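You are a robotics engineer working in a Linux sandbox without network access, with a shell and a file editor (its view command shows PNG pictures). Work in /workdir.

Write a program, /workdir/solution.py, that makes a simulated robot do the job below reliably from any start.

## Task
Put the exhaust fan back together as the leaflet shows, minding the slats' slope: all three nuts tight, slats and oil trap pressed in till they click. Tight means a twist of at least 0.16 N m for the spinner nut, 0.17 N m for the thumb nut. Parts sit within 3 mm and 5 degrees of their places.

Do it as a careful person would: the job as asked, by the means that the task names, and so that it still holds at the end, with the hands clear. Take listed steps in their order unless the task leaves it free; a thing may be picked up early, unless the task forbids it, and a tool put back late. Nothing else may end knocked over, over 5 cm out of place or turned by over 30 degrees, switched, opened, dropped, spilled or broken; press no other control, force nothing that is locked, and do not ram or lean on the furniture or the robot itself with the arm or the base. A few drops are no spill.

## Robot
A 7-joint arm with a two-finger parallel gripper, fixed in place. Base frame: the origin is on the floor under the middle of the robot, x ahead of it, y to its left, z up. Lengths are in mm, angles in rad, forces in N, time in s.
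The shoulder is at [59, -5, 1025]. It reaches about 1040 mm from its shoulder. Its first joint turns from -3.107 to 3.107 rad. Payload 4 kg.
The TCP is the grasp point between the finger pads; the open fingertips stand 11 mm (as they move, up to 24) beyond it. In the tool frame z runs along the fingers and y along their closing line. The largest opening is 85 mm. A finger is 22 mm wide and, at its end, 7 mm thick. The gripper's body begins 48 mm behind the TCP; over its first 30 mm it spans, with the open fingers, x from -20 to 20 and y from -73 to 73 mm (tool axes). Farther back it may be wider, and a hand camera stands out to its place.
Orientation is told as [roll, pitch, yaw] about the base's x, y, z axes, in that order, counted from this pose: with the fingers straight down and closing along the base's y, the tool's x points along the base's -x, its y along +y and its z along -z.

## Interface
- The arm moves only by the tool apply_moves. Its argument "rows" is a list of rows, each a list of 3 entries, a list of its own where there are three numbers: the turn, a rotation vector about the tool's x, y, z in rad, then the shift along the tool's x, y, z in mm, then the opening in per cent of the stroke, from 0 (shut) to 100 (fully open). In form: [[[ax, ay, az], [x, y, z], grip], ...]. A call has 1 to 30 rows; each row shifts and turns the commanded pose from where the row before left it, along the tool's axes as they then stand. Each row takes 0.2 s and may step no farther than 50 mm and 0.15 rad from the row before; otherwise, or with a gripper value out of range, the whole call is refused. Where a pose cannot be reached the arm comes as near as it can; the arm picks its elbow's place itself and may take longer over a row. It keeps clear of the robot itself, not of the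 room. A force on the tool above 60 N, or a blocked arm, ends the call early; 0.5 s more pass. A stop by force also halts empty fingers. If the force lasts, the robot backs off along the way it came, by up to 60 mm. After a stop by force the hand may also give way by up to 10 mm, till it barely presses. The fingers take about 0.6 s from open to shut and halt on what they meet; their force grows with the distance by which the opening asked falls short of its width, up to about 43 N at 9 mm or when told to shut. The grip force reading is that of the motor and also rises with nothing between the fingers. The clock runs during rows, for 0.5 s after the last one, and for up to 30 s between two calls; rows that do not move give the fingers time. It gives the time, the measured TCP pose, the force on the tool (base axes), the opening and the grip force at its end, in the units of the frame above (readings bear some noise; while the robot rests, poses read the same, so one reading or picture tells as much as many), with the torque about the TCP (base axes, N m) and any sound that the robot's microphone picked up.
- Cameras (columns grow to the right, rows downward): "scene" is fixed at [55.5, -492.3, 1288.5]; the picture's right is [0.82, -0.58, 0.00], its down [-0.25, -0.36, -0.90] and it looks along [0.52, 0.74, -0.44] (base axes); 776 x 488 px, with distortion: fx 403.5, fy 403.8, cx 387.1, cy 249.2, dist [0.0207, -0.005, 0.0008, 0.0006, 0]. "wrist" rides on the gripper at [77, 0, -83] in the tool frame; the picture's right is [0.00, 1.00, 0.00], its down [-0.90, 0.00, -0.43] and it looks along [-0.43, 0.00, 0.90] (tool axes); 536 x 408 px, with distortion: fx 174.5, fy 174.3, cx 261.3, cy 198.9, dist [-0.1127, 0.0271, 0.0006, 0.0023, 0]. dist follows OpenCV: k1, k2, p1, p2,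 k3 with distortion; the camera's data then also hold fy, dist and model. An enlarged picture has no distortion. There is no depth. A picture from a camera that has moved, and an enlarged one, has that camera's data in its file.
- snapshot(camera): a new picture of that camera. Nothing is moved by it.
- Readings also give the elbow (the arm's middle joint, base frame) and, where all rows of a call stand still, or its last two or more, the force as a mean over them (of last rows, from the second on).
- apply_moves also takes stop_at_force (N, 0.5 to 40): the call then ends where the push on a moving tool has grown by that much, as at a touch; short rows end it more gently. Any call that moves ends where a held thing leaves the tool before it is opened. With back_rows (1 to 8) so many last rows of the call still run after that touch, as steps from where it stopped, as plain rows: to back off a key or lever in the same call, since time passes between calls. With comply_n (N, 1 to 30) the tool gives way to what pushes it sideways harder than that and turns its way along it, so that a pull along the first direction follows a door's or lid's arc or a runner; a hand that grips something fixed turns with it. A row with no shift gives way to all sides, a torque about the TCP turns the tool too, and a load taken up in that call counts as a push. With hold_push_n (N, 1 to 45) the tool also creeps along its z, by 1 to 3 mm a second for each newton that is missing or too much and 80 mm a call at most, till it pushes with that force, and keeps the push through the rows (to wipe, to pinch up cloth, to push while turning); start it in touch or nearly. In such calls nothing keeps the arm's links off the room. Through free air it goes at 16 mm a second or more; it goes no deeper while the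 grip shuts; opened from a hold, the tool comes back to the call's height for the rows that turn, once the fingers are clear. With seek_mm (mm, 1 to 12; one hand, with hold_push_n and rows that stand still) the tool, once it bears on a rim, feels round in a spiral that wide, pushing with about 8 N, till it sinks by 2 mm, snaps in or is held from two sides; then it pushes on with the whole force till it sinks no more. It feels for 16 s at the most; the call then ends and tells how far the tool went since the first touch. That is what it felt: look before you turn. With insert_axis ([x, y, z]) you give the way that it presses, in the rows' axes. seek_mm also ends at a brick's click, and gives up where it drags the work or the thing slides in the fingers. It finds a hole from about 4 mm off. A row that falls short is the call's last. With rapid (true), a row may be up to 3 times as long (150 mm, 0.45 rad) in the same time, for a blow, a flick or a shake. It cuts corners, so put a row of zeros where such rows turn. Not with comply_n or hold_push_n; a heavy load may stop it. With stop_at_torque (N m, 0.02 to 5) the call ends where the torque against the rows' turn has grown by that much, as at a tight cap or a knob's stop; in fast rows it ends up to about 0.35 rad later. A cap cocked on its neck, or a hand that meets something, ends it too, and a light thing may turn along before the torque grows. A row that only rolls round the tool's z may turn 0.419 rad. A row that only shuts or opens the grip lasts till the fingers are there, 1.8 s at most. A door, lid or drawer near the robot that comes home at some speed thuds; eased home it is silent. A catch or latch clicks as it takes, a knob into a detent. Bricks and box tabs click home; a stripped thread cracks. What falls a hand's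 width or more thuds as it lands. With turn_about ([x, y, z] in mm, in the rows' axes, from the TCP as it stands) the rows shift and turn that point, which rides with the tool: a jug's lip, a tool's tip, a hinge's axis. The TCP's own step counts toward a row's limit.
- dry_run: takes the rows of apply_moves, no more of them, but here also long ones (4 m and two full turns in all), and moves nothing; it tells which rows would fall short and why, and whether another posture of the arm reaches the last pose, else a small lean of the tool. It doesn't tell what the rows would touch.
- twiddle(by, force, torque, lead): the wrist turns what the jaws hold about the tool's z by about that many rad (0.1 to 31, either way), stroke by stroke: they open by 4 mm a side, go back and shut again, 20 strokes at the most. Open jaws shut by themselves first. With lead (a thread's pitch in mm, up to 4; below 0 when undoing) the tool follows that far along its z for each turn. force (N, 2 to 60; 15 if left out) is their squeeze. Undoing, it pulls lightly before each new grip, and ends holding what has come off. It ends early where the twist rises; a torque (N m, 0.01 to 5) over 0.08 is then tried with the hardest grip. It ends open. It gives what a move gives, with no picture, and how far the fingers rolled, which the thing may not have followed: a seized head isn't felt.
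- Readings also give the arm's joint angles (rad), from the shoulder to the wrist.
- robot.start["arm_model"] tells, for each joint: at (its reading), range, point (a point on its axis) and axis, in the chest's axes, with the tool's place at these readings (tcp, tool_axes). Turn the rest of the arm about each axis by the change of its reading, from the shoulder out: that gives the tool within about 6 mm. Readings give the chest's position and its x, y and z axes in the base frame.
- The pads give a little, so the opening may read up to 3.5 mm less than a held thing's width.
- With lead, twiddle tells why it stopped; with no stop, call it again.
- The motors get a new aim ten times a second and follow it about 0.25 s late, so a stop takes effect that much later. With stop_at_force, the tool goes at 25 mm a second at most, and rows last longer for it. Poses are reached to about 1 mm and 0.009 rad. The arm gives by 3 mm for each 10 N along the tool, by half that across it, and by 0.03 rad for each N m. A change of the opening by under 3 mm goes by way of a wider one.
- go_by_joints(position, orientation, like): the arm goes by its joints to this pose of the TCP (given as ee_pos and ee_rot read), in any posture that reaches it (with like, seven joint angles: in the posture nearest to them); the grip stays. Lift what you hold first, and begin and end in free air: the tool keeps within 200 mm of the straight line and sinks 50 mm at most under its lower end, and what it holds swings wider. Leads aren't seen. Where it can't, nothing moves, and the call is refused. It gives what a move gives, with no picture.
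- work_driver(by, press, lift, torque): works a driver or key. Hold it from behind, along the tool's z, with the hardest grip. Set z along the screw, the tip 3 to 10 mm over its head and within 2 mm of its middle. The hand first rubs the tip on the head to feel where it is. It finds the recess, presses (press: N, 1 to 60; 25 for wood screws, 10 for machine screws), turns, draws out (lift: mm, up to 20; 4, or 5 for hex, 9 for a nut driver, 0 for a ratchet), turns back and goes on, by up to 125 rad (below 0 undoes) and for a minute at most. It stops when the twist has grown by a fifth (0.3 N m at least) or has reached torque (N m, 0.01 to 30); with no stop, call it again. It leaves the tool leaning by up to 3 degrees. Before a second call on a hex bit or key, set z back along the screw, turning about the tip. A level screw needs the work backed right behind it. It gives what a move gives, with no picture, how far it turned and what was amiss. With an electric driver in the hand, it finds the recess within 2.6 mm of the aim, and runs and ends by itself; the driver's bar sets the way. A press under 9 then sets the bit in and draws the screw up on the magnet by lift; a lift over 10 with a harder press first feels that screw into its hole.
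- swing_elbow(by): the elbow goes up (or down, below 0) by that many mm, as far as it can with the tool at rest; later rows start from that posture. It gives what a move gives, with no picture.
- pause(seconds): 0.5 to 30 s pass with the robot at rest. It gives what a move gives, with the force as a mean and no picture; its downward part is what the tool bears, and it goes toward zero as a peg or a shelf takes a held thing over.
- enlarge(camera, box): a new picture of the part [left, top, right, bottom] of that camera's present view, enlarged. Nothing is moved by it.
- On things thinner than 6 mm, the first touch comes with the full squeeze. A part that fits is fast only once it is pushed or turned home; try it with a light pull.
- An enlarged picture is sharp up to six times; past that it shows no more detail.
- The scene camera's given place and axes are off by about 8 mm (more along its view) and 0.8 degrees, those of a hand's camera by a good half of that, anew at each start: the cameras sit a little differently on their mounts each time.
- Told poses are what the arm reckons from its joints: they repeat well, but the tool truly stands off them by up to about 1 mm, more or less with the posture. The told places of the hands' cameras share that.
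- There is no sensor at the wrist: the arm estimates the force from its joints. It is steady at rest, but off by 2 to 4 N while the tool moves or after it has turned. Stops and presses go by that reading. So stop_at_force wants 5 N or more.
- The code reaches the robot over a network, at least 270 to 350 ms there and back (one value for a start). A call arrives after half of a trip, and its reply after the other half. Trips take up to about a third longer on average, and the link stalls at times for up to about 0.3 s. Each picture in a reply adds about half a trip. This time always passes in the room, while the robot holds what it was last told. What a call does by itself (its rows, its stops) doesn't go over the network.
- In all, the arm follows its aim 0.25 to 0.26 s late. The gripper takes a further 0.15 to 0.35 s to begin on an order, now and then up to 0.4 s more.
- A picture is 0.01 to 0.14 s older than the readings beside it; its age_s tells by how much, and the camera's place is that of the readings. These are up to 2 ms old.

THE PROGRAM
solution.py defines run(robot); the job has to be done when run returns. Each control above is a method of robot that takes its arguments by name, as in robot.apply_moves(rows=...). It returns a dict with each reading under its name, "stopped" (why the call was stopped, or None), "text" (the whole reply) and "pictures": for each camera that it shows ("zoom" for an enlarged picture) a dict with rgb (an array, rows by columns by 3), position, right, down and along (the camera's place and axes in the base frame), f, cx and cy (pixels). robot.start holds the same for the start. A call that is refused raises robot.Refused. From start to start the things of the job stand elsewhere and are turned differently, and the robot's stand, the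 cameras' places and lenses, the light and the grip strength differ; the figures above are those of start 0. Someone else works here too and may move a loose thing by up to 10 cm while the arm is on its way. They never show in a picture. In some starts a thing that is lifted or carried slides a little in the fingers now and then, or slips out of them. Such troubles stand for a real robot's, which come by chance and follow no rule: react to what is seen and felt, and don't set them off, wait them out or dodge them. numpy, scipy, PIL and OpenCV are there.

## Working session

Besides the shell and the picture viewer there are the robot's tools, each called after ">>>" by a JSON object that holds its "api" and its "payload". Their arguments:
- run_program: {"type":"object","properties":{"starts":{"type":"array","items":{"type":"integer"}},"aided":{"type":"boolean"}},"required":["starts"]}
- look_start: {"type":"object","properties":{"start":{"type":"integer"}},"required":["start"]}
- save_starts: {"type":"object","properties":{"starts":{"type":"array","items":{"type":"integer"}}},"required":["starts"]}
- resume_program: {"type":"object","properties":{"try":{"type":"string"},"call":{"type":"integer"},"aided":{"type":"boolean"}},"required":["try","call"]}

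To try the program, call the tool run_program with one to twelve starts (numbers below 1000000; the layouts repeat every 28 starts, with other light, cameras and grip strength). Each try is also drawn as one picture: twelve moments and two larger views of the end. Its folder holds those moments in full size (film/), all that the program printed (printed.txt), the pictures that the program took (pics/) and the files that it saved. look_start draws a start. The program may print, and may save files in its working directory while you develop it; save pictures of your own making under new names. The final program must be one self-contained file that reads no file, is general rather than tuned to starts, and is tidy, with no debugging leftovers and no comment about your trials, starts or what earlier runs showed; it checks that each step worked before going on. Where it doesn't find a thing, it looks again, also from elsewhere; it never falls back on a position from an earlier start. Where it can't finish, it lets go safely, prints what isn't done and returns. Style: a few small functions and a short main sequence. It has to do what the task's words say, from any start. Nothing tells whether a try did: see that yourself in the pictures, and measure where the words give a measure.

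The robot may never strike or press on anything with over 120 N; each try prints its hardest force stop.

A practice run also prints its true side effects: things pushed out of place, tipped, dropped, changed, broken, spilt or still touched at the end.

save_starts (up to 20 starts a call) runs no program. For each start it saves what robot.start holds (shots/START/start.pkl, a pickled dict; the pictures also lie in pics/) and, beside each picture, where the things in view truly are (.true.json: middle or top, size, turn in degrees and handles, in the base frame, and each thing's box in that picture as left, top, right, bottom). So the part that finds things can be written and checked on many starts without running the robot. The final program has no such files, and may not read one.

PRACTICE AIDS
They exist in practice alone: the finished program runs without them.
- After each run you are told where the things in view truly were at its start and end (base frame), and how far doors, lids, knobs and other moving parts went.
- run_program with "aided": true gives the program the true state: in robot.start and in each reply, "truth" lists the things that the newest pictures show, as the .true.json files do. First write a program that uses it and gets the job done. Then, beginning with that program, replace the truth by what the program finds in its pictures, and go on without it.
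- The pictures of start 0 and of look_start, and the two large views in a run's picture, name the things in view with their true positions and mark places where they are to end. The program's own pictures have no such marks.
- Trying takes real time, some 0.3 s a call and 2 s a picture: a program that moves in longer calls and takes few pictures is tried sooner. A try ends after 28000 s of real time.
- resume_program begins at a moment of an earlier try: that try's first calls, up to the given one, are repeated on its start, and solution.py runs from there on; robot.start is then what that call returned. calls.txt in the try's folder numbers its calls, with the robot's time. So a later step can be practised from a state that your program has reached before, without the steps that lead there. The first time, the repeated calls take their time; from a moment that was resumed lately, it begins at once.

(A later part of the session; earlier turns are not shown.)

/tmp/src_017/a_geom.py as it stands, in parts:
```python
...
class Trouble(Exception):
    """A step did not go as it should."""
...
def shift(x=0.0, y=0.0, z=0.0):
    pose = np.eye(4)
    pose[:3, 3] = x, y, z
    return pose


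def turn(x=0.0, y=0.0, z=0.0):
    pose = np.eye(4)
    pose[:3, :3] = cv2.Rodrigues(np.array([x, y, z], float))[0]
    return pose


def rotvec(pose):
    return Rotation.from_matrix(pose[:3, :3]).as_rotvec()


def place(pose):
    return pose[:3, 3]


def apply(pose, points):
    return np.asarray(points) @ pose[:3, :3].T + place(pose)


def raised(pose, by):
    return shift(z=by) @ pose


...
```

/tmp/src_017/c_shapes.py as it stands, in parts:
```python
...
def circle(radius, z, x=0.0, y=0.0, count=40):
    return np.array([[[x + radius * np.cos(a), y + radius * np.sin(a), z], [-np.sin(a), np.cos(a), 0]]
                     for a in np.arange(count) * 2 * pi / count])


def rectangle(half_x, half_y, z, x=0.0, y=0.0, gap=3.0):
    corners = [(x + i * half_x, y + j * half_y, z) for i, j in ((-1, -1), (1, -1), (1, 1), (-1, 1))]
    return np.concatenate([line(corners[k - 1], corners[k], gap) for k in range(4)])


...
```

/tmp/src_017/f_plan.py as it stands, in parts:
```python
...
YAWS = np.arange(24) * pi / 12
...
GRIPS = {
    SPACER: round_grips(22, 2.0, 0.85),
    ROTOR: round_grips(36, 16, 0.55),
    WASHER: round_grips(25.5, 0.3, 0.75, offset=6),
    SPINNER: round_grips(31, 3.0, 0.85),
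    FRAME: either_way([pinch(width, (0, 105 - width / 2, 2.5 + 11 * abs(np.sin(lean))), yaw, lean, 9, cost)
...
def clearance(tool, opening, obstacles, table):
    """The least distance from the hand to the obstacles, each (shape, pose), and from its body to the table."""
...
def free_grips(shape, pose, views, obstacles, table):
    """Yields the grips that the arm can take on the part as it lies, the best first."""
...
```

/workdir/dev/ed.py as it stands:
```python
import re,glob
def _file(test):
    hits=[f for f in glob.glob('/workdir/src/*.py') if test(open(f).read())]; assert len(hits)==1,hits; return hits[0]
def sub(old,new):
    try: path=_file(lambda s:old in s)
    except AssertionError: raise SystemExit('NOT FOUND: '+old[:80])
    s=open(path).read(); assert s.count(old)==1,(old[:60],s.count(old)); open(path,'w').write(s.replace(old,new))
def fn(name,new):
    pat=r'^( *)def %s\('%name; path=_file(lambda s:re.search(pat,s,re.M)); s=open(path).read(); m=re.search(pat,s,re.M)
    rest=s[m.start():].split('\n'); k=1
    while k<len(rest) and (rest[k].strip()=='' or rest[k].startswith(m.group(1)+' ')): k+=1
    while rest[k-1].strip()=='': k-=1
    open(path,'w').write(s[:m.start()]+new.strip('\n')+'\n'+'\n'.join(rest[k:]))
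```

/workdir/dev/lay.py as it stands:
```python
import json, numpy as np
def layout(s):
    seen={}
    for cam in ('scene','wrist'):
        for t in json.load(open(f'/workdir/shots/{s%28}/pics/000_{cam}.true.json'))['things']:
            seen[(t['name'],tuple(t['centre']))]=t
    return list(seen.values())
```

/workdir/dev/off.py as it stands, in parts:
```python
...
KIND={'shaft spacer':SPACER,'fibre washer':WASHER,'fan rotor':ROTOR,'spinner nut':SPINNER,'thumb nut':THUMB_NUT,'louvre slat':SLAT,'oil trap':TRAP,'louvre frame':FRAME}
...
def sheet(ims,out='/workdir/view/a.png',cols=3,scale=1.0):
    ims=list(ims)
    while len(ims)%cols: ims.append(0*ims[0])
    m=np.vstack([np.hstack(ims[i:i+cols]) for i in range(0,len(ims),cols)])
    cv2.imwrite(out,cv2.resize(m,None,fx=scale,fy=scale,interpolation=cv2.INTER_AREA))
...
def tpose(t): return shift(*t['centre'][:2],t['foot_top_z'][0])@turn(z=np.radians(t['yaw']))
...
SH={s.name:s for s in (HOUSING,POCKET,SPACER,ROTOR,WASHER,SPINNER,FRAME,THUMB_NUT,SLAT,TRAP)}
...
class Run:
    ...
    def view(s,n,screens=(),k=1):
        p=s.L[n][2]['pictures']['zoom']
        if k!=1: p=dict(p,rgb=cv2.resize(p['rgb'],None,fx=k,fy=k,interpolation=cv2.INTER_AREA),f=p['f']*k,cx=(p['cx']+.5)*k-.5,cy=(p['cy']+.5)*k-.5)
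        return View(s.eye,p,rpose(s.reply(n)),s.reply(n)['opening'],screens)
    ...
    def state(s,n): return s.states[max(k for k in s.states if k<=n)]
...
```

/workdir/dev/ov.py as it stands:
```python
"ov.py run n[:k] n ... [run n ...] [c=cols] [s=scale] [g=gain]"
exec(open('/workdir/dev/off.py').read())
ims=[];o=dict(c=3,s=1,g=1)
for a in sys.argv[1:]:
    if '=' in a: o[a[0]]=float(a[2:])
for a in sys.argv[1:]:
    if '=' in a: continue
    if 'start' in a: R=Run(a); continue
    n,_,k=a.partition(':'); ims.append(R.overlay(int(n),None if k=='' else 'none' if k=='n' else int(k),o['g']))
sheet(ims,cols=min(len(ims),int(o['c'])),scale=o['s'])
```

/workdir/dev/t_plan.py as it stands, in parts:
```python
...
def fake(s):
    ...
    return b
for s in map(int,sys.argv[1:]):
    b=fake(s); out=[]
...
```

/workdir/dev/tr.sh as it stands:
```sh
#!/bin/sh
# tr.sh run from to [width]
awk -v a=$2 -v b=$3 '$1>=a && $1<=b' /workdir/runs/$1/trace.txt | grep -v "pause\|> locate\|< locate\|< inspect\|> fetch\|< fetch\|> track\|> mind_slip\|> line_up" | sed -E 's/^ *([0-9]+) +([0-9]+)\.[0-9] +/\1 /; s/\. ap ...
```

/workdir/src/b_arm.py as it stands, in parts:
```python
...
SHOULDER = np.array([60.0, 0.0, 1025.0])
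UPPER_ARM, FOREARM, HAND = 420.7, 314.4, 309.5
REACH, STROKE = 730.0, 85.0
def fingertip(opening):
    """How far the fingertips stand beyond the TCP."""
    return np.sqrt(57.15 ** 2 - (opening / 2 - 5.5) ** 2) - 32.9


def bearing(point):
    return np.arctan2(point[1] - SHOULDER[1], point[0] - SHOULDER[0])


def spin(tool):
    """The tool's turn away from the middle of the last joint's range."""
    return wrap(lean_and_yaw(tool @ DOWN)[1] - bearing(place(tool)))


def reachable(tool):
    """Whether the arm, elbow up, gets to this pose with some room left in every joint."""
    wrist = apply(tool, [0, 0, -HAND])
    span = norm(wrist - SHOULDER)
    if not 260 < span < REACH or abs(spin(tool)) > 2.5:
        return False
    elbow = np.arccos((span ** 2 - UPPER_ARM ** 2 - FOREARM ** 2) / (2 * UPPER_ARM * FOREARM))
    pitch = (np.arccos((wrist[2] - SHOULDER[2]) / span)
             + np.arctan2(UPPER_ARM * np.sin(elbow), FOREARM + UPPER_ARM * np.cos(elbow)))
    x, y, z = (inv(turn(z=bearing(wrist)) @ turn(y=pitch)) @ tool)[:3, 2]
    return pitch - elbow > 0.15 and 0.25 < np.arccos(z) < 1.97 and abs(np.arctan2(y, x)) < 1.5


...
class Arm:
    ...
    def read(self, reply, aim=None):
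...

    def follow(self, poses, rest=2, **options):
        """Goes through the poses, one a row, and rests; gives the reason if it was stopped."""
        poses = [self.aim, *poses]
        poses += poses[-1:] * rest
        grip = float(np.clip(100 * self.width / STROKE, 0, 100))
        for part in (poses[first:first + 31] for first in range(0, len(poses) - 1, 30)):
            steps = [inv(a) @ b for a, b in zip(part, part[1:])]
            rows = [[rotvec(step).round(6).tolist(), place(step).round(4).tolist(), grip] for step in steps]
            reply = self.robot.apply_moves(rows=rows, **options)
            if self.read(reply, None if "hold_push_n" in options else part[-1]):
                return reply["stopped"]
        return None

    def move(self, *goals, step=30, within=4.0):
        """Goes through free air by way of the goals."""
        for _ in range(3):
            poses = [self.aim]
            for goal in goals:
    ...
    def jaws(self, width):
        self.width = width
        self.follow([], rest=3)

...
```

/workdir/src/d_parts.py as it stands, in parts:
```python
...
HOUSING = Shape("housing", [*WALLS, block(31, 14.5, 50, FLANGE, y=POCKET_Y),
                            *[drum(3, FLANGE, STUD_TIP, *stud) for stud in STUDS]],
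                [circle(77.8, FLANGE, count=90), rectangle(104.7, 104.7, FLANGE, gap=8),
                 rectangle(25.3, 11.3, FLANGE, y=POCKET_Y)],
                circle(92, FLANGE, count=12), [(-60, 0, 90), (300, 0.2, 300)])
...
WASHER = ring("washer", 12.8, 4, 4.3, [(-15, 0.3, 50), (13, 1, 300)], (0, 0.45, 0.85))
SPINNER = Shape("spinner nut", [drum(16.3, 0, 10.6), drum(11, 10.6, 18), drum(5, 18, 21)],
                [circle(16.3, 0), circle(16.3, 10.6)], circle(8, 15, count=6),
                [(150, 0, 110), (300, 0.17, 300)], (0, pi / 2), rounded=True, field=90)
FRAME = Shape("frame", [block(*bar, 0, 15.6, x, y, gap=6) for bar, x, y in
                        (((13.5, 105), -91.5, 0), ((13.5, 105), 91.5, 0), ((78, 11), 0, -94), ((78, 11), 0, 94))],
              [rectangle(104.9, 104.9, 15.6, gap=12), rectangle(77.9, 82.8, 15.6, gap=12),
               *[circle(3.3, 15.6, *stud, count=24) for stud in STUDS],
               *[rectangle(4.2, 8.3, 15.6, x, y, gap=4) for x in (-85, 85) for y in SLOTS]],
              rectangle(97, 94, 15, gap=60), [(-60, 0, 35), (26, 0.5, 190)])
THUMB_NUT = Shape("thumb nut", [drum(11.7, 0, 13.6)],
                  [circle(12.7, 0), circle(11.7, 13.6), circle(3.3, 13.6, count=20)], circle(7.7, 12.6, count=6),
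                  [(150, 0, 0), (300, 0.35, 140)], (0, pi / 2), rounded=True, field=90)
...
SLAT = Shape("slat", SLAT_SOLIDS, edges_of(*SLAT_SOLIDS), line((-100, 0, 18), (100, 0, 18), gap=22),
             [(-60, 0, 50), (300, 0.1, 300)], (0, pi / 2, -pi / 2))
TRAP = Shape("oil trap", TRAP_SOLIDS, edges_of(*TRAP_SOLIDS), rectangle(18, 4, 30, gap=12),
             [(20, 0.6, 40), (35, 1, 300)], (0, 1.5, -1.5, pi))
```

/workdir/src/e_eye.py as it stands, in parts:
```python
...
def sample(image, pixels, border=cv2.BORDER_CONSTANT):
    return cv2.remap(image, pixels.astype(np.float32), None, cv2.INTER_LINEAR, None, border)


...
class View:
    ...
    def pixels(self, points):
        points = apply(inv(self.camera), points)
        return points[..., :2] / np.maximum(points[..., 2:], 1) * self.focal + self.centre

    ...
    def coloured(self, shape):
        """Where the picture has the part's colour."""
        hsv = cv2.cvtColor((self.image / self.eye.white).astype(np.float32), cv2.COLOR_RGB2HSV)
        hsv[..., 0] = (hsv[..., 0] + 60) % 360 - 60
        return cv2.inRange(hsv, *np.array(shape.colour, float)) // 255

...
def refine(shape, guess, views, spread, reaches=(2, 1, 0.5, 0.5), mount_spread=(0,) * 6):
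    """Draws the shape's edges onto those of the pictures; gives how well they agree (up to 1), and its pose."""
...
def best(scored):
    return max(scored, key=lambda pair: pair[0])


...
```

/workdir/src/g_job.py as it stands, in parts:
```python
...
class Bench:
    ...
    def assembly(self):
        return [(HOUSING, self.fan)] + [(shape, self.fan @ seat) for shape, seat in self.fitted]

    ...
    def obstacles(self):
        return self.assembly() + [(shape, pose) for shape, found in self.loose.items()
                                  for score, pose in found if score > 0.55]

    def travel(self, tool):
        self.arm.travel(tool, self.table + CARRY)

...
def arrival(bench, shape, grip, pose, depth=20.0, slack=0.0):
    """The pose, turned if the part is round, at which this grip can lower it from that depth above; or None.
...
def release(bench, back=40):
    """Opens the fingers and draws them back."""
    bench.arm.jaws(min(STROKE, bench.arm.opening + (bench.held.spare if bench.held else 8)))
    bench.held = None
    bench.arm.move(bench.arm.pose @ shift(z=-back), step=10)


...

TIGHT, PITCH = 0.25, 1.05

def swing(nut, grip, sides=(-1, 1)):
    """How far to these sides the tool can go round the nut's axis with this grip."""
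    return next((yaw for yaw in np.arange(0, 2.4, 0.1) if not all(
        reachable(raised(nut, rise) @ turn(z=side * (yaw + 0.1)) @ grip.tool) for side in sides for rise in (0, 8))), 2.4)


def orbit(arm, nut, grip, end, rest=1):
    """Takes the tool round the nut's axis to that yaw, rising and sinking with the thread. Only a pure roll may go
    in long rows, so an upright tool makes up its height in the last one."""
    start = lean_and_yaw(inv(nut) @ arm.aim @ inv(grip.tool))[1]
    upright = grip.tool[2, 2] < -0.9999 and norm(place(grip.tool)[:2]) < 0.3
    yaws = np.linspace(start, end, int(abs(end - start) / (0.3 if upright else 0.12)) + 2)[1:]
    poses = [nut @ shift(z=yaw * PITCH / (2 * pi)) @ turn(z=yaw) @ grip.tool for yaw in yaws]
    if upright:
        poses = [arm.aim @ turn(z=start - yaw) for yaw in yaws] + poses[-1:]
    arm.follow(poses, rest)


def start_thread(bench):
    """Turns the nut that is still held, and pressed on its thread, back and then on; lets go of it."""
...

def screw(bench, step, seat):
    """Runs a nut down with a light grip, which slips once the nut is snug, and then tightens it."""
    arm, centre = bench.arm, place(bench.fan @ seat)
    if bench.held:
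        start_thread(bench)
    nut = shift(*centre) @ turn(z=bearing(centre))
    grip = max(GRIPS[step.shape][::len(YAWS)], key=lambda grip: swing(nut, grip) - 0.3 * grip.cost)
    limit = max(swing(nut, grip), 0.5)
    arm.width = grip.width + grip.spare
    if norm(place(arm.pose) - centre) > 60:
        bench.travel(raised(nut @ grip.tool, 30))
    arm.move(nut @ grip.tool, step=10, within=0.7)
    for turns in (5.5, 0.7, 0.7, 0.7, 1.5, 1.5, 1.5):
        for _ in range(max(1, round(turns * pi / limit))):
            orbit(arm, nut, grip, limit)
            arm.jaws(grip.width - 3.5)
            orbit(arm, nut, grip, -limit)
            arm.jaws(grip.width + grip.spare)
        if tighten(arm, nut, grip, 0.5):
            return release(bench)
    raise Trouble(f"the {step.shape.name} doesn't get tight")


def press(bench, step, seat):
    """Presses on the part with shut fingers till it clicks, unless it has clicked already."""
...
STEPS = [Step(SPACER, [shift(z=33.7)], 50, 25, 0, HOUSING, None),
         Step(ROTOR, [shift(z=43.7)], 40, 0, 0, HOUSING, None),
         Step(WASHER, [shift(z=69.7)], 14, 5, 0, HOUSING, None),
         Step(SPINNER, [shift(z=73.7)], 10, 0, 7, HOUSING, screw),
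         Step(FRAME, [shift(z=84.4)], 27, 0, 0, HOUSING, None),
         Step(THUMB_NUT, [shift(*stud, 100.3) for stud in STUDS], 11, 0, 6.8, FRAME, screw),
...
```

```bash
cd /workdir && python3 - <<'E'
exec(open('/workdir/dev/off.py').read())
for s in range(28):
    h=[t for t in layout(s) if t['name']=='fan housing'][0]
    fan=shift(*h['centre'][:2],741)@turn(z=np.radians(h['yaw']))@shift(y=14.5); out=[]
    for st in (STEPS[3],STEPS[5]):
        for seat in st.seats:
            c=place(fan@seat); nut=shift(*c)@turn(z=bearing(c)); o=f'{norm((c-SHOULDER)[:2]):.0f}'
            for REACH in (725,712,700):
                g=max(GRIPS[st.shape][::24],key=lambda g:swing(nut,g)-0.3*g.cost); o+=f' {g.cost/2:.1f}/{swing(nut,g):.1f}'
            out.append(o)
    if any('0.0/2.4' not in o[-7:] for o in out): print(s,' | '.join(out))
E
```

```text
0 642 0.0/2.4 0.0/2.4 0.0/2.4 | 766 0.5/1.1 0.6/1.1 0.6/1.0 | 704 0.0/2.4 0.3/1.4 0.4/1.3
1 638 0.0/2.4 0.0/2.4 0.0/2.4 | 741 0.4/1.2 0.5/1.2 0.5/1.1 | 735 0.3/1.2 0.5/1.2 0.6/1.2
3 576 0.0/2.4 0.0/2.4 0.0/2.4 | 681 0.0/2.4 0.0/2.4 0.1/1.5 | 670 0.0/2.4 0.0/2.4 0.0/2.4
4 593 0.0/2.4 0.0/2.4 0.0/2.4 | 709 0.2/1.5 0.3/1.3 0.3/1.2 | 670 0.0/2.4 0.0/2.4 0.0/2.4
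6 606 0.0/2.4 0.0/2.4 0.0/2.4 | 721 0.2/1.3 0.4/1.3 0.4/1.2 | 687 0.0/2.4 0.0/2.4 0.2/1.4
7 620 0.0/2.4 0.0/2.4 0.0/2.4 | 740 0.5/1.3 0.5/1.2 0.5/1.1 | 692 0.0/2.4 0.0/2.4 0.3/1.4
8 638 0.0/2.4 0.0/2.4 0.0/2.4 | 742 0.4/1.2 0.5/1.2 0.5/1.1 | 733 0.4/1.3 0.4/1.2 0.4/1.1
9 603 0.0/2.4 0.0/2.4 0.0/2.4 | 726 0.3/1.3 0.5/1.3 0.5/1.2 | 666 0.0/2.4 0.0/2.4 0.0/2.4
10 571 0.0/2.4 0.0/2.4 0.0/2.4 | 699 0.0/2.4 0.2/1.4 0.3/1.3 | 618 0.0/2.4 0.0/2.4 0.0/2.4
12 621 0.0/2.4 0.0/2.4 0.0/2.4 | 733 0.4/1.3 0.4/1.2 0.4/1.1 | 706 0.0/2.4 0.3/1.4 0.4/1.3
13 580 0.0/2.4 0.0/2.4 0.0/2.4 | 687 0.0/2.4 0.0/2.4 0.2/1.4 | 673 0.0/2.4 0.0/2.4 0.0/2.4
14 677 0.0/2.4 0.0/2.4 0.0/2.4 | 773 0.6/1.1 0.6/1.0 0.6/1.0 | 780 0.6/1.1 0.6/1.0 0.6/0.9
15 661 0.0/2.4 0.0/2.4 0.0/2.4 | 781 0.6/1.1 0.6/1.0 0.6/0.9 | 732 0.4/1.3 0.4/1.2 0.4/1.1
16 635 0.0/2.4 0.0/2.4 0.0/2.4 | 751 0.5/1.2 0.5/1.1 0.6/1.1 | 714 0.2/1.4 0.3/1.3 0.5/1.3
17 601 0.0/2.4 0.0/2.4 0.0/2.4 | 693 0.0/2.4 0.0/2.4 0.3/1.4 | 707 0.1/1.5 0.2/1.3 0.4/1.3
18 632 0.0/2.4 0.0/2.4 0.0/2.4 | 750 0.5/1.2 0.5/1.1 0.6/1.1 | 708 0.1/1.5 0.2/1.3 0.4/1.3
19 689 0.0/2.4 0.0/2.4 0.2/1.5 | 807 0.7/1.0 0.7/0.9 0.7/0.8 | 762 0.6/1.2 0.6/1.1 0.6/1.0
20 691 0.0/2.4 0.0/2.4 0.1/1.4 | 809 0.7/1.0 0.7/0.9 0.7/0.8 | 766 0.5/1.1 0.6/1.1 0.6/1.0
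25 659 0.0/2.4 0.0/2.4 0.0/2.4 | 769 0.5/1.1 0.5/1.0 0.6/1.0 | 746 0.4/1.2 0.4/1.1 0.6/1.1
26 609 0.0/2.4 0.0/2.4 0.0/2.4 | 723 0.3/1.3 0.3/1.2 0.5/1.2 | 690 0.0/2.4 0.0/2.4 0.2/1.4
27 656 0.0/2.4 0.0/2.4 0.0/2.4 | 739 0.5/1.3 0.5/1.2 0.5/1.1 | 769 0.5/1.1 0.5/1.0 0.6/1.0
```

```bash
cd /workdir && cat > /tmp/e.py <<'E'
exec(open('/workdir/dev/ed.py').read())
fn('follow','''
    def follow(self, poses, rest=2, **options):
        """Goes through the poses, one a row, and rests; gives the reason if it was stopped.
        The robot rounds the rows, so each makes up for what the one before has left."""
        poses = [*poses] + [None] * rest
        grip = float(np.clip(100 * self.width / STROKE, 0, 100))
        for first in range(0, len(poses), 30):
            aim, rows = self.aim, []
            for pose in poses[first:first + 30]:
                step = np.eye(4) if pose is None else inv(aim) @ pose
                rows.append([rotvec(step).round(3).tolist(), place(step).round(1).tolist(), grip])
                aim = aim @ shift(*rows[-1][1]) @ turn(*rows[-1][0])
            stopped = self.read(self.robot.apply_moves(rows=rows, **options), None if "seek_mm" in options else aim)
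            if stopped:
                return stopped
        return None
''')
fn('twist','')
sub('''def reachable(tool):''','''def reachable(tool, margin=0.0):''')
sub('''    if not 260 < span < REACH or abs(spin(tool)) > 2.5:
        return False''','''    ahead = apply(turn(z=-bearing(place(tool))), wrist - SHOULDER)[0]
    if not 260 < span < REACH - margin or ahead < 130 or abs(spin(tool)) > 2.5:
        return False''')
fn('swing','''
def swing(nut, grip, sides=(-1, 1), margin=0.0):
    """How far to these sides the tool can go round the nut's axis with this grip."""
    for yaw in np.arange(0.1, 2.45, 0.1):
        if not all(reachable(nut @ turn(z=side * yaw) @ grip.tool, margin) for side in sides):
            return yaw - 0.1
    return 2.4
''')
fn('tighten','''
def tighten(arm, nut, grip):
    """Turns the nut on in short steps with the hardest grip, till its ribs force the fingers apart or it bears
    a twist of FIRM; tells whether it came to that."""
    orbit(arm, nut, grip, 0.5)
    arm.jaws(0)
    if arm.opening < grip.width - 4:
        raise Trouble("the nut is not between the fingers")
    least = arm.opening
    for yaw in np.arange(0.44, -0.55, -0.06):
        orbit(arm, nut, grip, yaw, rest=2)
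        least = min(least, arm.opening)
        if arm.torque > FIRM or (least < grip.width - 0.7 and arm.opening > least + 1.05):
            return True
    return False
''')
sub('TIGHT, PITCH = 0.25, 1.05','FIRM, PITCH = 0.55, 1.0')
sub('(0.3 if upright else 0.12)','(0.3 if upright else 0.1)')
fn('screw','''
def screw(bench, step, seat):
    """Runs a nut down with a light grip, which slips once the nut is snug, and then tightens it."""
    arm, centre = bench.arm, place(bench.fan @ seat)
    if bench.held:
        start_thread(bench)
    nut = shift(*centre) @ turn(z=bearing(centre))
    options = [(swing(nut, grip, margin=28 if grip.cost else 5), grip) for grip in GRIPS[step.shape][::len(YAWS)]]
    limit, grip = max(options, key=lambda pair: pair[0] - 0.5 * pair[1].cost)
    limit, arm.width = max(limit, 0.5), grip.width + grip.spare
    if norm(place(arm.pose) - centre) > 60:
        bench.travel(raised(nut @ grip.tool, 30))
    arm.move(nut @ grip.tool, step=10, within=0.7)
    for turns in (6.3, 0.6, 0.6, 0.6, 1.5, 1.5, 1.5):
        for _ in range(round(turns * pi / limit)):
            orbit(arm, nut, grip, limit)
            arm.jaws(grip.width - 3.5)
            orbit(arm, nut, grip, -limit)
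            arm.jaws(grip.width + grip.spare)
        if tighten(arm, nut, grip):
            return release(bench)
        arm.jaws(grip.width + grip.spare)
    raise Trouble(f"the {step.shape.name} doesn't get tight")
''')
E
python3 /tmp/e.py; sh dev/tr.sh 018_start0 93 93 150 | head -3; sh dev/tr.sh 018_start0 119 126 150; sh dev/tr.sh 018_start0 148 160 150 | grep -v loose; python3 dev/ov.py 018_start0 91 93 121 c=3 s=0.9
```

```text
93 < identify [[0.88 <478.38 521.95 748.10 y81.8 l18.8>]] 
93 truth [([480.0 522.0 750.0] 142.0 19)]
93 !! turning_grip the washer cant be gripped where it lies
119 < identify [[0.89 <478.15 522.00 748.39 y63.0 l18.9>]] 
119 truth [([480.0 522.0 750.0] 142.0 19)]
119 < fitting_grip [Grip(w26 lean0.30) <0.00 0.00 69.70 y0.0 l0.0>] 
119 > pick washer <478.15 522.00 748.39 y177.6 l18.9> Grip(w26 lean0.30)
120 . 16 [486.8 521.7 814.0] F [-0.45 -0.28 0.15] Tz 0.02 op 37.8 
121 ~ washer [v121] 0.81 [0.68 0.08 0.41] [-0. -0. 0.04]
121 ~ washer [v117 v119 v121] 0.84 [ 0.15 0.04 -0.36] [-0. 0. 0.]
122 . 9 {_force: 20} [486.1 521.4 785.5] F [-0.33 0.11 -0.05] Tz -0.11 op 37.8 
123 . 18 {_force: 8} [486.0 522.5 774.4] F [-0.2 -0.8 0.2] Tz 0.07 op 37.8 ["stop 13: FORCE
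124 . 3 [485.6 520.8 775.5] F [-0.01 0.3 -0.28] Tz 0.15 op 37.8 
125 . 3 [485.7 520.9 775.6] F [-0.02 0.31 -0.05] Tz -0.06 op 0.0 
125 !! pick the fingers missed the washer
125 > free_hand 
125 > release 
126 . 3 [485.7 520.9 775.6] F [-0.33 0.1 -0.38] Tz -0.03 op 8.2 
148 . 10 [518.7 419.1 932.6] F [0.0 0.65 -0.55] Tz -0.06 op 8.2 
150 . 9 [364.6 543.0 933.6] F [-0.24 0.46 -0.34] Tz 0.02 op 8.2 
151 < identify [[0.93 <484.52 529.83 743.88 y118.7 l0.0>]] 
151 truth [([486.0 531.0 746.0] 160.0 0)]
151 < fitting_grip [Grip(w26 lean0.10) <0.00 0.00 69.70 y0.0 l0.0>] 
151 > pick washer <484.52 529.83 743.88 y118.7 l0.0> Grip(w26 lean0.10)
152 . 16 [480.7 530.1 808.2] F [0.03 0.35 -0.63] Tz -0.02 op 37.8 
153 ~ washer [v153] 0.90 [0.08 0.53 0.67] [ 0. -0. 0.01]
153 ~ washer [v149 v151 v153] 0.82 [0. 0.1 0.13] [ 0. -0. -0.]
154 . 9 {_force: 20} [483.9 529.8 781.2] F [0.38 0.41 0.15] Tz 0.03 op 37.8 
155 . 18 {_force: 8} [485.1 529.8 767.3] F [-0.1 -0.6 1.8] Tz 0.05 op 37.8 ["stop 14: FORCE
156 . 3 [484.4 530.3 768.6] F [-0.54 -0.18 -0.11] Tz 0.11 op 37.8 
157 . 3 [484.5 530.5 769.0] F [-0.38 -0.2 0.67] Tz 0.15 op 24.2 
158 ~ washer [v158] 0.67 [-0.06 -0.22 0. ] [-0. 0.01 -0. ]
159 . 6 [484.7 530.6 799.0] F [-0.34 -0.54 0.67] Tz 0.04 op 24.2 
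159 > insert washer <0.00 0.00 69.70 y0.0 l0.0>
160 . 24 [679.5 168.3 866.1] F [-1.14 -0.01 0.15] Tz 0.15 op 24.2 
```

View /workdir/view/a.png

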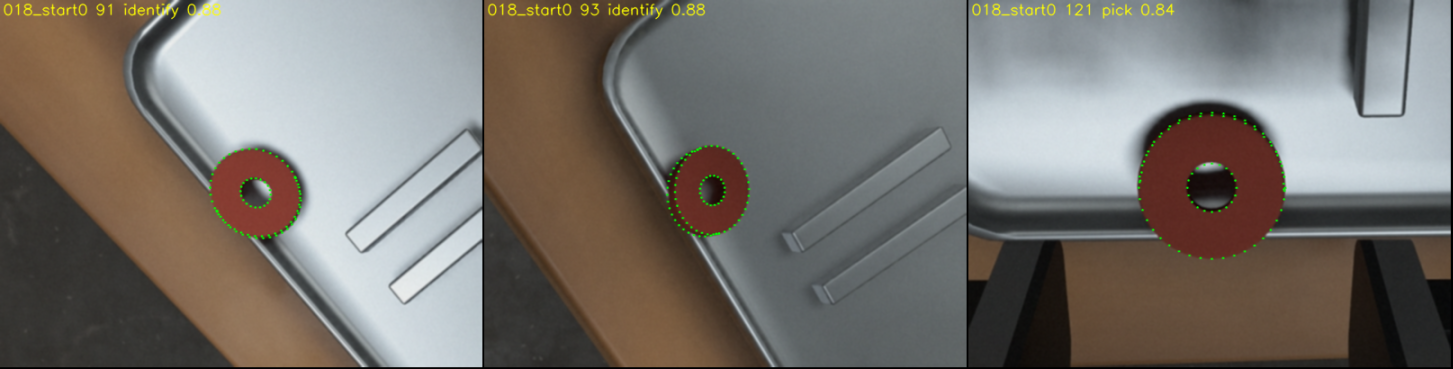

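```bash
cd /workdir && cat > dev/plan_map.py <<'E'
exec(open('/workdir/dev/t_plan.py').read().split('for s in map')[0])
ims=[]
for s in map(int,sys.argv[1:]):
    b=fake(s); im=np.full((330,700,3),255,np.uint8); c=place(b.fan)
    px=lambda p:(int(350-(p[1]-c[1])*.6),int(150-(p[0]-c[0])*.6))
    for t in layout(s):
        if 'tray' in t['name'] or t['name'] not in KIND and 'housing' not in t['name']:
            P=tpose(t); sz=t.get('size') or t.get('size_mm')
            cv2.polylines(im,[np.array([px(apply(P,[i*sz[0]/2,j*sz[1]/2,0])) for i,j in((1,1),(1,-1),(-1,-1),(-1,1))])],True,(200,150,0))
    for sh,P in b.obstacles():
        for p in apply(P,sh.hull): cv2.circle(im,px(p),0,(0,0,255) if sh is WASHER else (0,120,255) if sh is TRAP else (0,0,0))
    for t in layout(s):
        if t.get('tilt',0)>8: cv2.putText(im,str(t['tilt']),px(t['centre']),0,.5,(255,0,255),1)
    cv2.circle(im,px(SHOULDER),int(720*.6),(0,200,0)); cv2.putText(im,str(s),(5,20),0,.7,(0,0,0),2); cv2.rectangle(im,(0,0),(699,329),(0,0,0)); ims.append(im)
sheet(ims,cols=2)
E
python3 dev/plan_map.py 5 6 7 12 16 19 25 14
```

```text
(no output)
```

View /workdir/view/a.png

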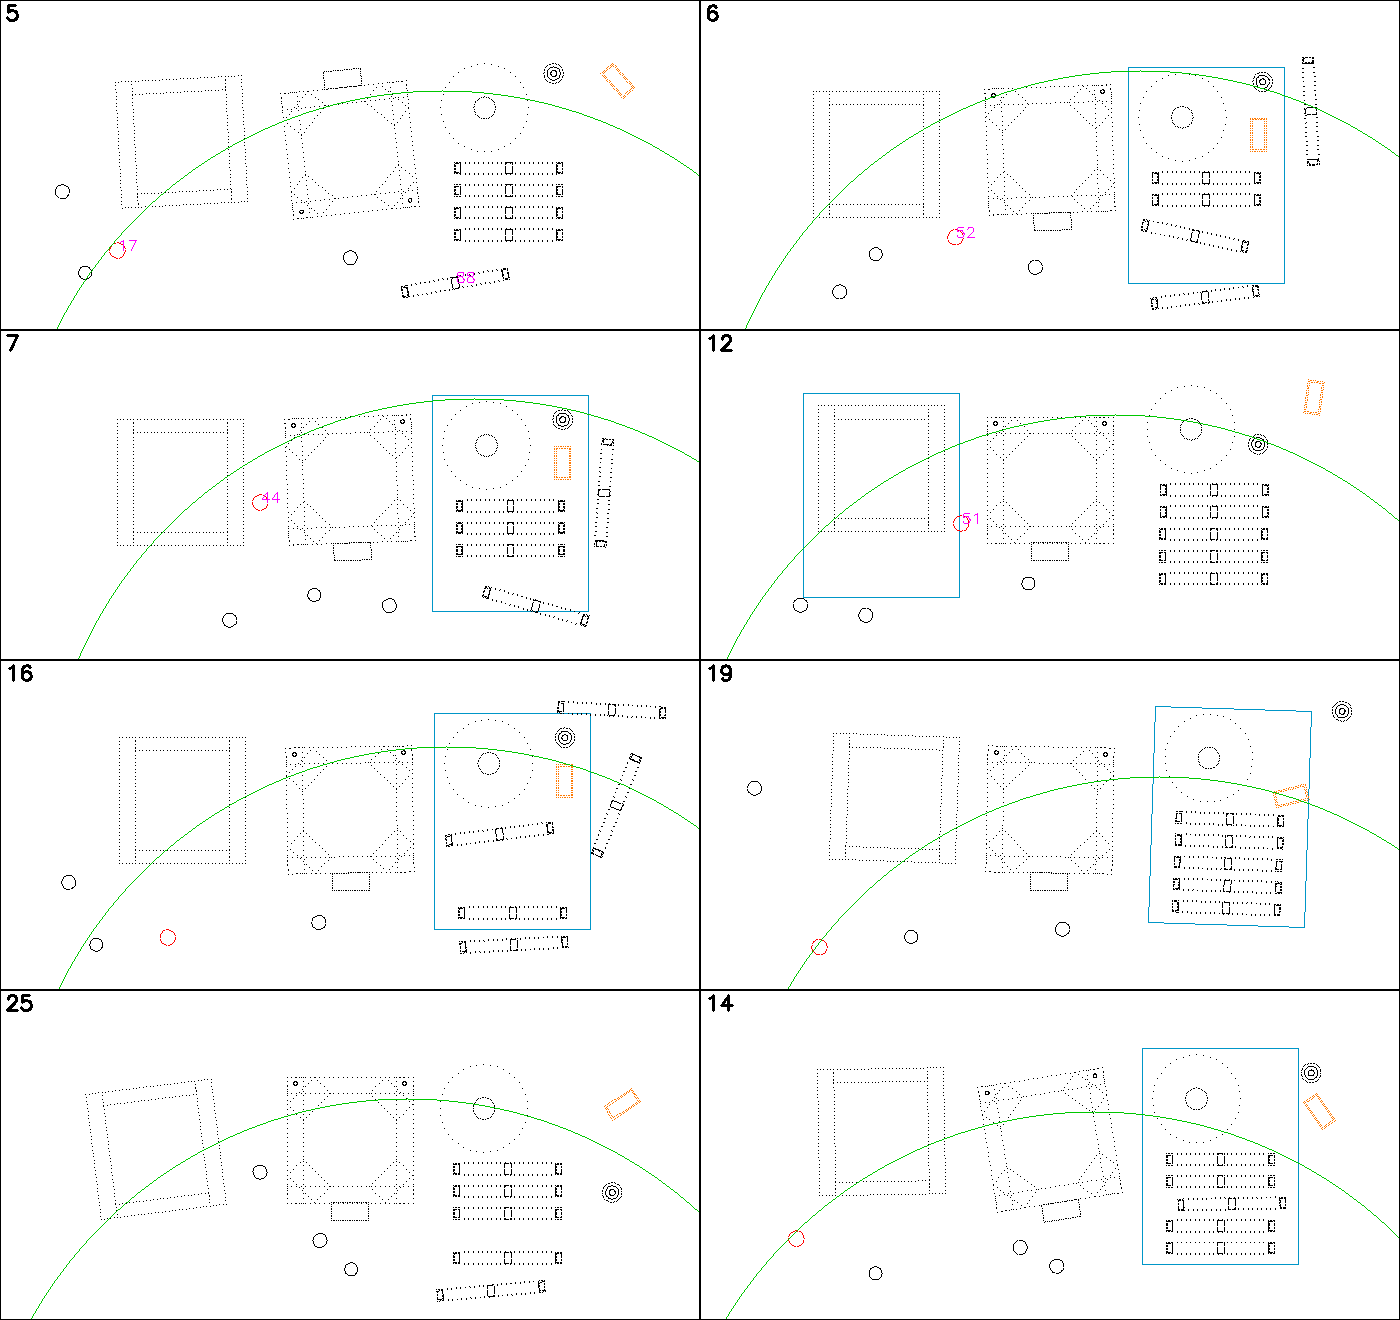

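```bash
cd /workdir && python3 - <<'E'
exec(open('/workdir/dev/t_plan.py').read().split('for s in map')[0])
def why(shape,pose,obs,table):
    from collections import Counter
    c=Counter()
    for grip in GRIPS[shape]:
        tool, wide = pose @ grip.tool, (grip.width + grip.spare) / 2 + 7.5
        corners = apply(tool, [(x, y, fingertip(grip.width)) for x in (-11, 11) for y in (-wide, wide)])
        if tool[2,2]>=-.55: c['flat']+=1
        elif corners[:, 2].min() <= apply(pose, shape.hull)[:, 2].min() - 0.5: c['corner']+=1
        elif not (reachable(tool) and reachable(raised(tool,25))): c['reach']+=1
        else: c[f'gap{min(2,clearance(tool,grip.width+grip.spare,obs,table)):.0f}']+=1
    print(dict(c), min(norm(apply(pose@g.tool,[0,0,-HAND])-SHOULDER) for g in GRIPS[shape]))
b=fake(19)
for s,P in list(b.loose[THUMB_NUT]): print(place(P),norm((place(P)-SHOULDER)[:2])); why(THUMB_NUT,P,b.assembly(),740)
R=Run('018_start0'); st=R.state(90); b.fan=st['fan']; b.loose={SH[k]:v for k,v in st['loose'].items()}; print([(k,[(round(s,2),place(P).round()) for s,P in v]) for k,v in st['loose'].items() if k in('washer','spacer','rotor')])
f=max((f for f in R.F if f[0]==93),key=lambda f:f[4][0]); print([(round(f[4][0],2),place(f[4][1]).round()) for f in R.F if f[0]==93 and f[4][0]>.5][:8])
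print([(s,max(round(norm(np.array(t['centre'][:2])-SHOULDER[:2])) for t in layout(s) if t['name'] in KIND)) for s in range(28)])
E
cat > dev/idstat.py <<'E'
import re,sys,numpy as np,collections
G=collections.defaultdict(list);B=collections.defaultdict(list)
for run in sys.argv[1:]:
    L=open(f'/workdir/runs/{run}/trace.txt').read().split('\n')
    for i,l in enumerate(L):
        if '> inspect' in l: name=l.split('inspect')[1].split('<')[0].strip()
        if '< identify' in l:
            T=eval(L[i+1].split('truth')[1])
            for m in re.finditer(r'\[(\S+) <(\S+) (\S+) (\S+) y(\S+) l(\S+)>',l):
                s,x,y,z,yaw,le=map(float,m.groups()); t=min(T,key=lambda t:np.hypot(t[0][0]-x,t[0][1]-y),default=None)
                ok=t and np.hypot(t[0][0]-x,t[0][1]-y)<(5 if t[2]<5 else 25) and abs(le-t[2])<8 and (name not in('slat','oil trap','frame') or t[2]>30 or abs((yaw-t[1]+180)%360-180)<5)
                (G if ok else B)[name].append(s if ok else (s,run[9:],l.split()[0],round(le)))
for k in G: print(k,len(G[k]),np.sort(G[k])[:5],np.median(G[k]),'FALSE',sorted(B[k])[::-1][:8])
E
python3 dev/idstat.py $(ls runs | grep 018_); grep -h -B1 "< height_over" runs/018_*/trace.txt | grep "~" | sed -E 's/.*~ ([a-z ]+) \[v[^]]*\] ([0-9.]+) \[ *(\S+) +(\S+) +([^] ]+).*/\1,\2,\3,\4,\5/' | python3 -c "
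import sys,collections,numpy as np
np.set_printoptions(precision=2,suppress=True)
D=collections.defaultdict(list)
for l in sys.stdin: a=l.strip().split(','); D[a[0]].append(list(map(float,a[1:])))
for k,v in D.items(): v=np.array(v); print(k,len(v),'score',np.percentile(v[:,0],[0,20,50]),'xy',abs(v[:,1:3]).max(),'z',np.percentile(v[:,3],[0,50,100]))
"; grep -h "~ \(frame\|housing\) \[v[0-9]* v[0-9]*\]" runs/018_*/trace.txt | awk '{print $4,$7}' | sort | awk '{n[$1]++; if(n[$1]<=8) printf "%s %s; ",$1,$2} END{print ""}'
```

```text
[526. 162. 740.] 493.3558553417604
{'gap2': 70, 'gap-6': 9, 'gap-5': 7, 'gap-1': 4, 'reach': 77, 'gap1': 3, 'gap-7': 1, 'gap-3': 6, 'gap-4': 2, 'gap-8': 3, 'gap-2': 3, 'gap-0': 1, 'gap-10': 4, 'gap-9': 3, 'gap0': 1, 'gap-12': 3, 'gap-11': 2, 'gap-13': 7, 'gap-14': 10} 262.5854992174913
[761. 675. 740.] 973.1526087926806
{'reach': 216} 741.8450636911127
[('spacer', [(np.float64(0.33), array([ 992., -263.,  753.])), (np.float64(0.33), array([919., -85., 753.]))]), ('rotor', [(np.float64(0.32), array([ 750., -103.,  743.])), (np.float64(0.44), array([710., -63., 743.]))]), ('washer', [(np.float64(0.77), array([482., 521., 752.]))])]
[(np.float64(0.88), array([478., 522., 748.])), (np.float64(0.87), array([478., 522., 748.])), (np.float64(0.88), array([478., 522., 748.])), (np.float64(0.87), array([478., 522., 748.])), (np.float64(0.87), array([478., 522., 748.])), (np.float64(0.88), array([478., 522., 748.])), (np.float64(0.87), array([478., 522., 748.])), (np.float64(0.88), array([478., 522., 748.]))]
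[(0, 785), (1, 839), (2, 873), (3, 832), (4, 822), (5, 841), (6, 730), (7, 759), (8, 740), (9, 772), (10, 722), (11, 833), (12, 819), (13, 781), (14, 864), (15, 768), (16, 828), (17, 827), (18, 766), (19, 973), (20, 854), (21, 799), (22, 748), (23, 772), (24, 711), (25, 796), (26, 801), (27, 892)]
spacer 10 score [0.68 0.7  0.72] xy 0.44 z [-1.03 -0.34  0.3 ]
rotor 10 score [0.72 0.75 0.76] xy 0.37 z [-0.72 -0.35  0.08]
washer 10 score [0.75 0.77 0.79] xy 0.49 z [-1.06 -0.72 -0.13]
spinner nut 10 score [0.86 0.87 0.89] xy 0.58 z [0.36 0.96 1.27]
frame 9 score [0.83 0.85 0.86] xy 0.37 z [-0.29  0.04  0.3 ]
thumb nut 20 score [0.57 0.63 0.68] xy 1.32 z [-0.21  0.39  0.97]
slat 43 score [0.74 0.77 0.8 ] xy 0.83 z [-0.24  0.54  1.2 ]
oil trap 5 score [0.61 0.64 0.73] xy 0.91 z [-2.01 -1.03  0.94]
frame 0.64; frame 0.66; frame 0.67; frame 0.67; frame 0.68; frame 0.68; frame 0.69; frame 0.69; housing 0.96; housing 0.96; housing 0.96; housing 0.96; housing 0.96; housing 0.96; housing 0.96; housing 0.96; Traceback (most recent call last):
  File "/workdir/dev/idstat.py", line 10, in <module>
    s,x,y,z,yaw,le=map(float,m.groups()); t=min(T,key=lambda t:np.hypot(t[0][0]-x,t[0][1]-y),default=None)
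    ^^^^^^^^^^^^^^
ValueError: could not convert string to float: '[0.91'
```

```bash
cd /workdir && sed -i 's/r.\\\[(\\S+) </r'"'"'\\[([0-9.]+) </' dev/idstat.py && python3 dev/idstat.py $(ls runs | grep 018_); python3 - <<'E'
exec(open('/workdir/dev/t_plan.py').read().split('for s in map')[0])
b=fake(0)
R=Run('018_start0'); st=R.state(90); b.fan=st['fan']; b.loose={SH[k]:v for k,v in st['loose'].items()}; b.loose[WASHER]=[]; b.fitted=[(STEPS[i].shape,STEPS[i].seats[j]) for i,j in st['fitted']]; b.clearings=st['clearings']
for n in (93,119):
    pose=max((f for f in R.F if f[0]==n),key=lambda f:f[4][0])[4][1]; views=[R.view(n-2),R.view(n)]
    pose = pose @ turn(z=np.arctan2(pose[2, 1], pose[2, 0]))
    G=free_grips(WASHER,pose,views,b.obstacles(),b.table); print(len(G),[round(g.cost/2,1) for g in G[:45]])
    print([arrival(b,WASHER,g,b.fan@STEPS[2].seats[0],14,5) is not None for g in GRIPS[WASHER][::24]], len(b.clearings))
E
```

```text
spacer 11 [0.82 0.86 0.88 0.88 0.89] 0.89 FALSE []
rotor 11 [0.91 0.91 0.92 0.92 0.92] 0.92 FALSE []
washer 12 [0.85 0.88 0.88 0.89 0.9 ] 0.9 FALSE []
spinner nut 12 [0.79 0.8  0.8  0.8  0.83] 0.83 FALSE [(0.54, '10', '134', 93)]
frame 11 [0.9  0.9  0.91 0.91 0.91] 0.92 FALSE []
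thumb nut 20 [0.53 0.69 0.71 0.72 0.75] 0.77 FALSE [(0.55, '3', '377', 92)]
slat 109 [0.55 0.57 0.6  0.6  0.61] 0.77 FALSE [(0.57, '1', '526', 94)]
oil trap 5 [0.72 0.78 0.8  0.83 0.83] 0.8 FALSE []
0 []
[True, True, True, True, True, True, True, True] 1
0 []
[True, True, True, True, True, True, True, True] 1
```

```bash
cd /workdir && python3 - <<'E'
exec(open('/workdir/dev/t_plan.py').read().split('for s in map')[0])
b=fake(0)
R=Run('018_start0'); st=R.state(90); b.fan=st['fan']; b.loose={SH[k]:v for k,v in st['loose'].items()}; b.loose[WASHER]=[]
pose=max((f for f in R.F if f[0]==93),key=lambda f:f[4][0])[4][1]
pose = pose @ turn(z=np.arctan2(pose[2, 1], pose[2, 0]))
for grip in GRIPS[WASHER][::12]:
    tool, wide = pose @ grip.tool, (grip.width + grip.spare) / 2 + 7.5
    corners = apply(tool, [(x, y, fingertip(grip.width)) for x in (-11, 11) for y in (-wide, wide)])
    print(round(grip.cost/2,1),tool[:3,2],round(corners[:, 2].min()-apply(pose, WASHER.hull)[:, 2].min(),1),reachable(tool),round(spin(tool),1),[(sh.name,round(c)) for sh,P in b.obstacles() if (c:=clearance(tool,37.5,[(sh,P)],0))<3])
print({k.name:[(round(float(s),2),place(P).round().tolist()) for s,P in v if s>.5] for k,v in b.loose.items() if k in (SLAT,FRAME,THUMB_NUT,SPINNER)})
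E
```

```text
0.0 [-0.32  0.01 -0.95] 0.9 False 2.2 [('spinner nut', -5)]
0.0 [-0.32  0.01 -0.95] 0.9 False -0.9 [('spinner nut', -5)]
0.1 [-0.42  0.01 -0.91] 1.7 False 2.2 [('spinner nut', -5)]
0.1 [-0.23  0.01 -0.97] 2.2 True -0.9 [('spinner nut', -4)]
0.2 [-0.5   0.02 -0.86] 2.5 False 2.2 [('spinner nut', -5)]
0.2 [-0.13  0.   -0.99] 3.5 True -0.9 [('spinner nut', -5)]
0.3 [-0.59  0.02 -0.81] 3.0 False 2.2 [('spinner nut', -5)]
0.3 [-0.03  0.   -1.  ] 5.2 True -0.9 [('spinner nut', -5)]
0.4 [-0.67  0.02 -0.75] 3.1 False 2.2 [('spinner nut', -5)]
0.4 [ 0.07 -0.   -1.  ] 5.8 True -0.9 [('spinner nut', -5)]
0.5 [-0.74  0.02 -0.68] 3.2 False 2.2 [('spinner nut', -5)]
0.5 [ 0.17 -0.01 -0.99] 5.6 True -0.9 [('spinner nut', -5)]
0.6 [-0.8   0.03 -0.6 ] 3.4 False 2.2 [('spinner nut', -5)]
0.6 [ 0.27 -0.01 -0.96] 5.4 True -0.9 [('spinner nut', -5)]
0.7 [-0.86  0.03 -0.52] 3.6 False 2.2 [('spinner nut', -5)]
0.7 [ 0.36 -0.01 -0.93] 5.2 True -0.9 [('spinner nut', -5)]
{'spinner nut': [(0.82, [729.0, -266.0, 743.0]), (0.61, [486.0, 548.0, 759.0])], 'frame': [(0.62, [679.0, 440.0, 743.0])], 'thumb nut': [(0.64, [468.0, 274.0, 743.0]), (0.6, [491.0, 89.0, 743.0]), (0.57, [1034.0, -191.0, 743.0])], 'slat': [(0.7, [609.0, -99.0, 743.0]), (0.65, [647.0, -99.0, 743.0]), (0.63, [571.0, -97.0, 743.0]), (0.62, [537.0, -99.0, 743.0]), (0.6, [550.0, -223.0, 743.0])]}
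```

```bash
cd /workdir && cat > /tmp/h.py <<'E'
exec(open('/workdir/dev/off.py').read())
import collections
D=collections.defaultdict(list)
def tint(view,shape,pose): return sample(view.coloured(shape),view.pixels(apply(pose,shape.core))[None]).mean()
for s in (1,2,3,4,8,9,10,13,15):
    R=Run(f'018_start{s}'); ks=sorted(R.states)
    for a,b in zip(ks,ks[1:]):
        st=R.states[b]; i,j=st['fitted'][-1]; step=STEPS[i]; P=st['fan']@step.seats[j]
        ns=[n for n in range(b-9,b+1) if R.L[n][0]=='enlarge'][-2:]
        D[step.shape.name+' tint'].append(np.mean([tint(R.view(n),step.shape,P) for n in ns]))
        if a>20:
            st=R.states[a]; P=st['fan']@step.seats[j]; asm=[(HOUSING,st['fan'])]+[(STEPS[i].shape,st['fan']@STEPS[i].seats[j]) for i,j in st['fitted'] if i in(4,6)]
            vs=[R.view(n,asm) for n in [n for n in range(a-9,a+1) if R.L[n][0]=='enlarge'][-2 if i<4 else -4:][:2]]
            sc,Q=best([refine(step.shape, raised(P, rise), vs, [0.7, 0.7, 2, 0.01, 0.01, 0.003]) for rise in np.arange(0, step.depth + 3, 3)])
            D[step.shape.name+' empty'].append(sc); D[step.shape.name+' empty tint'].append(np.mean([tint(v,step.shape,Q) for v in vs]))
for k in sorted(D): print(k,np.percentile(D[k],[0,10,50,90,100]))
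E
python3 /tmp/h.py; cat dev/t_id.py | head -12
```

```text
frame empty [0.15 0.15 0.17 0.21 0.22]
frame empty tint [0.12 0.26 0.5  0.67 0.67]
frame tint [0.96 0.96 1.   1.   1.  ]
rotor empty [0.33 0.34 0.35 0.4  0.43]
rotor empty tint [0. 0. 0. 0. 0.]
rotor tint [1. 1. 1. 1. 1.]
slat empty [0.19 0.21 0.25 0.3  0.34]
slat empty tint [0.11 0.11 0.28 0.78 0.83]
slat tint [0.89 0.89 0.94 1.   1.  ]
spacer tint [0.83 0.83 0.83 0.92 0.92]
spinner nut empty [0.24 0.24 0.26 0.3  0.31]
spinner nut empty tint [0.   0.   0.   0.17 0.17]
spinner nut tint [1. 1. 1. 1. 1.]
thumb nut empty [0.   0.15 0.19 0.24 0.29]
thumb nut empty tint [0.   0.   0.08 0.28 0.42]
thumb nut tint [1. 1. 1. 1. 1.]
washer empty [0.3  0.31 0.33 0.37 0.38]
washer empty tint [0. 0. 0. 0. 0.]
washer tint [1. 1. 1. 1. 1.]
exec(open('/workdir/dev/off.py').read())
from multiprocessing import Pool
cv2.setNumThreads(1)
def one(s):
    out=[]
    for t,V in closeups(s):
        n=t['name']
        if n not in KIND or sys.argv[1:] and not any(a in n for a in sys.argv[1:]): continue
        sh=KIND[n]; t0=time.time(); c=np.array(t['centre'])
        F=sorted([f for f in identify(sh,V,740) if norm(apply(f[1],sh.middle)-c)<18],key=lambda f:-f[0])
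        if not F: out.append((n,s,None)); continue
        sc,P=F[0]; d=apply(P,sh.middle)-c; tilt=np.degrees(np.arccos(P[2,2])); yaw=np.degrees(wrap(np.arctan2(P[1,0],P[0,0])-np.radians(t['yaw'])))*(not sh.rounded)
```

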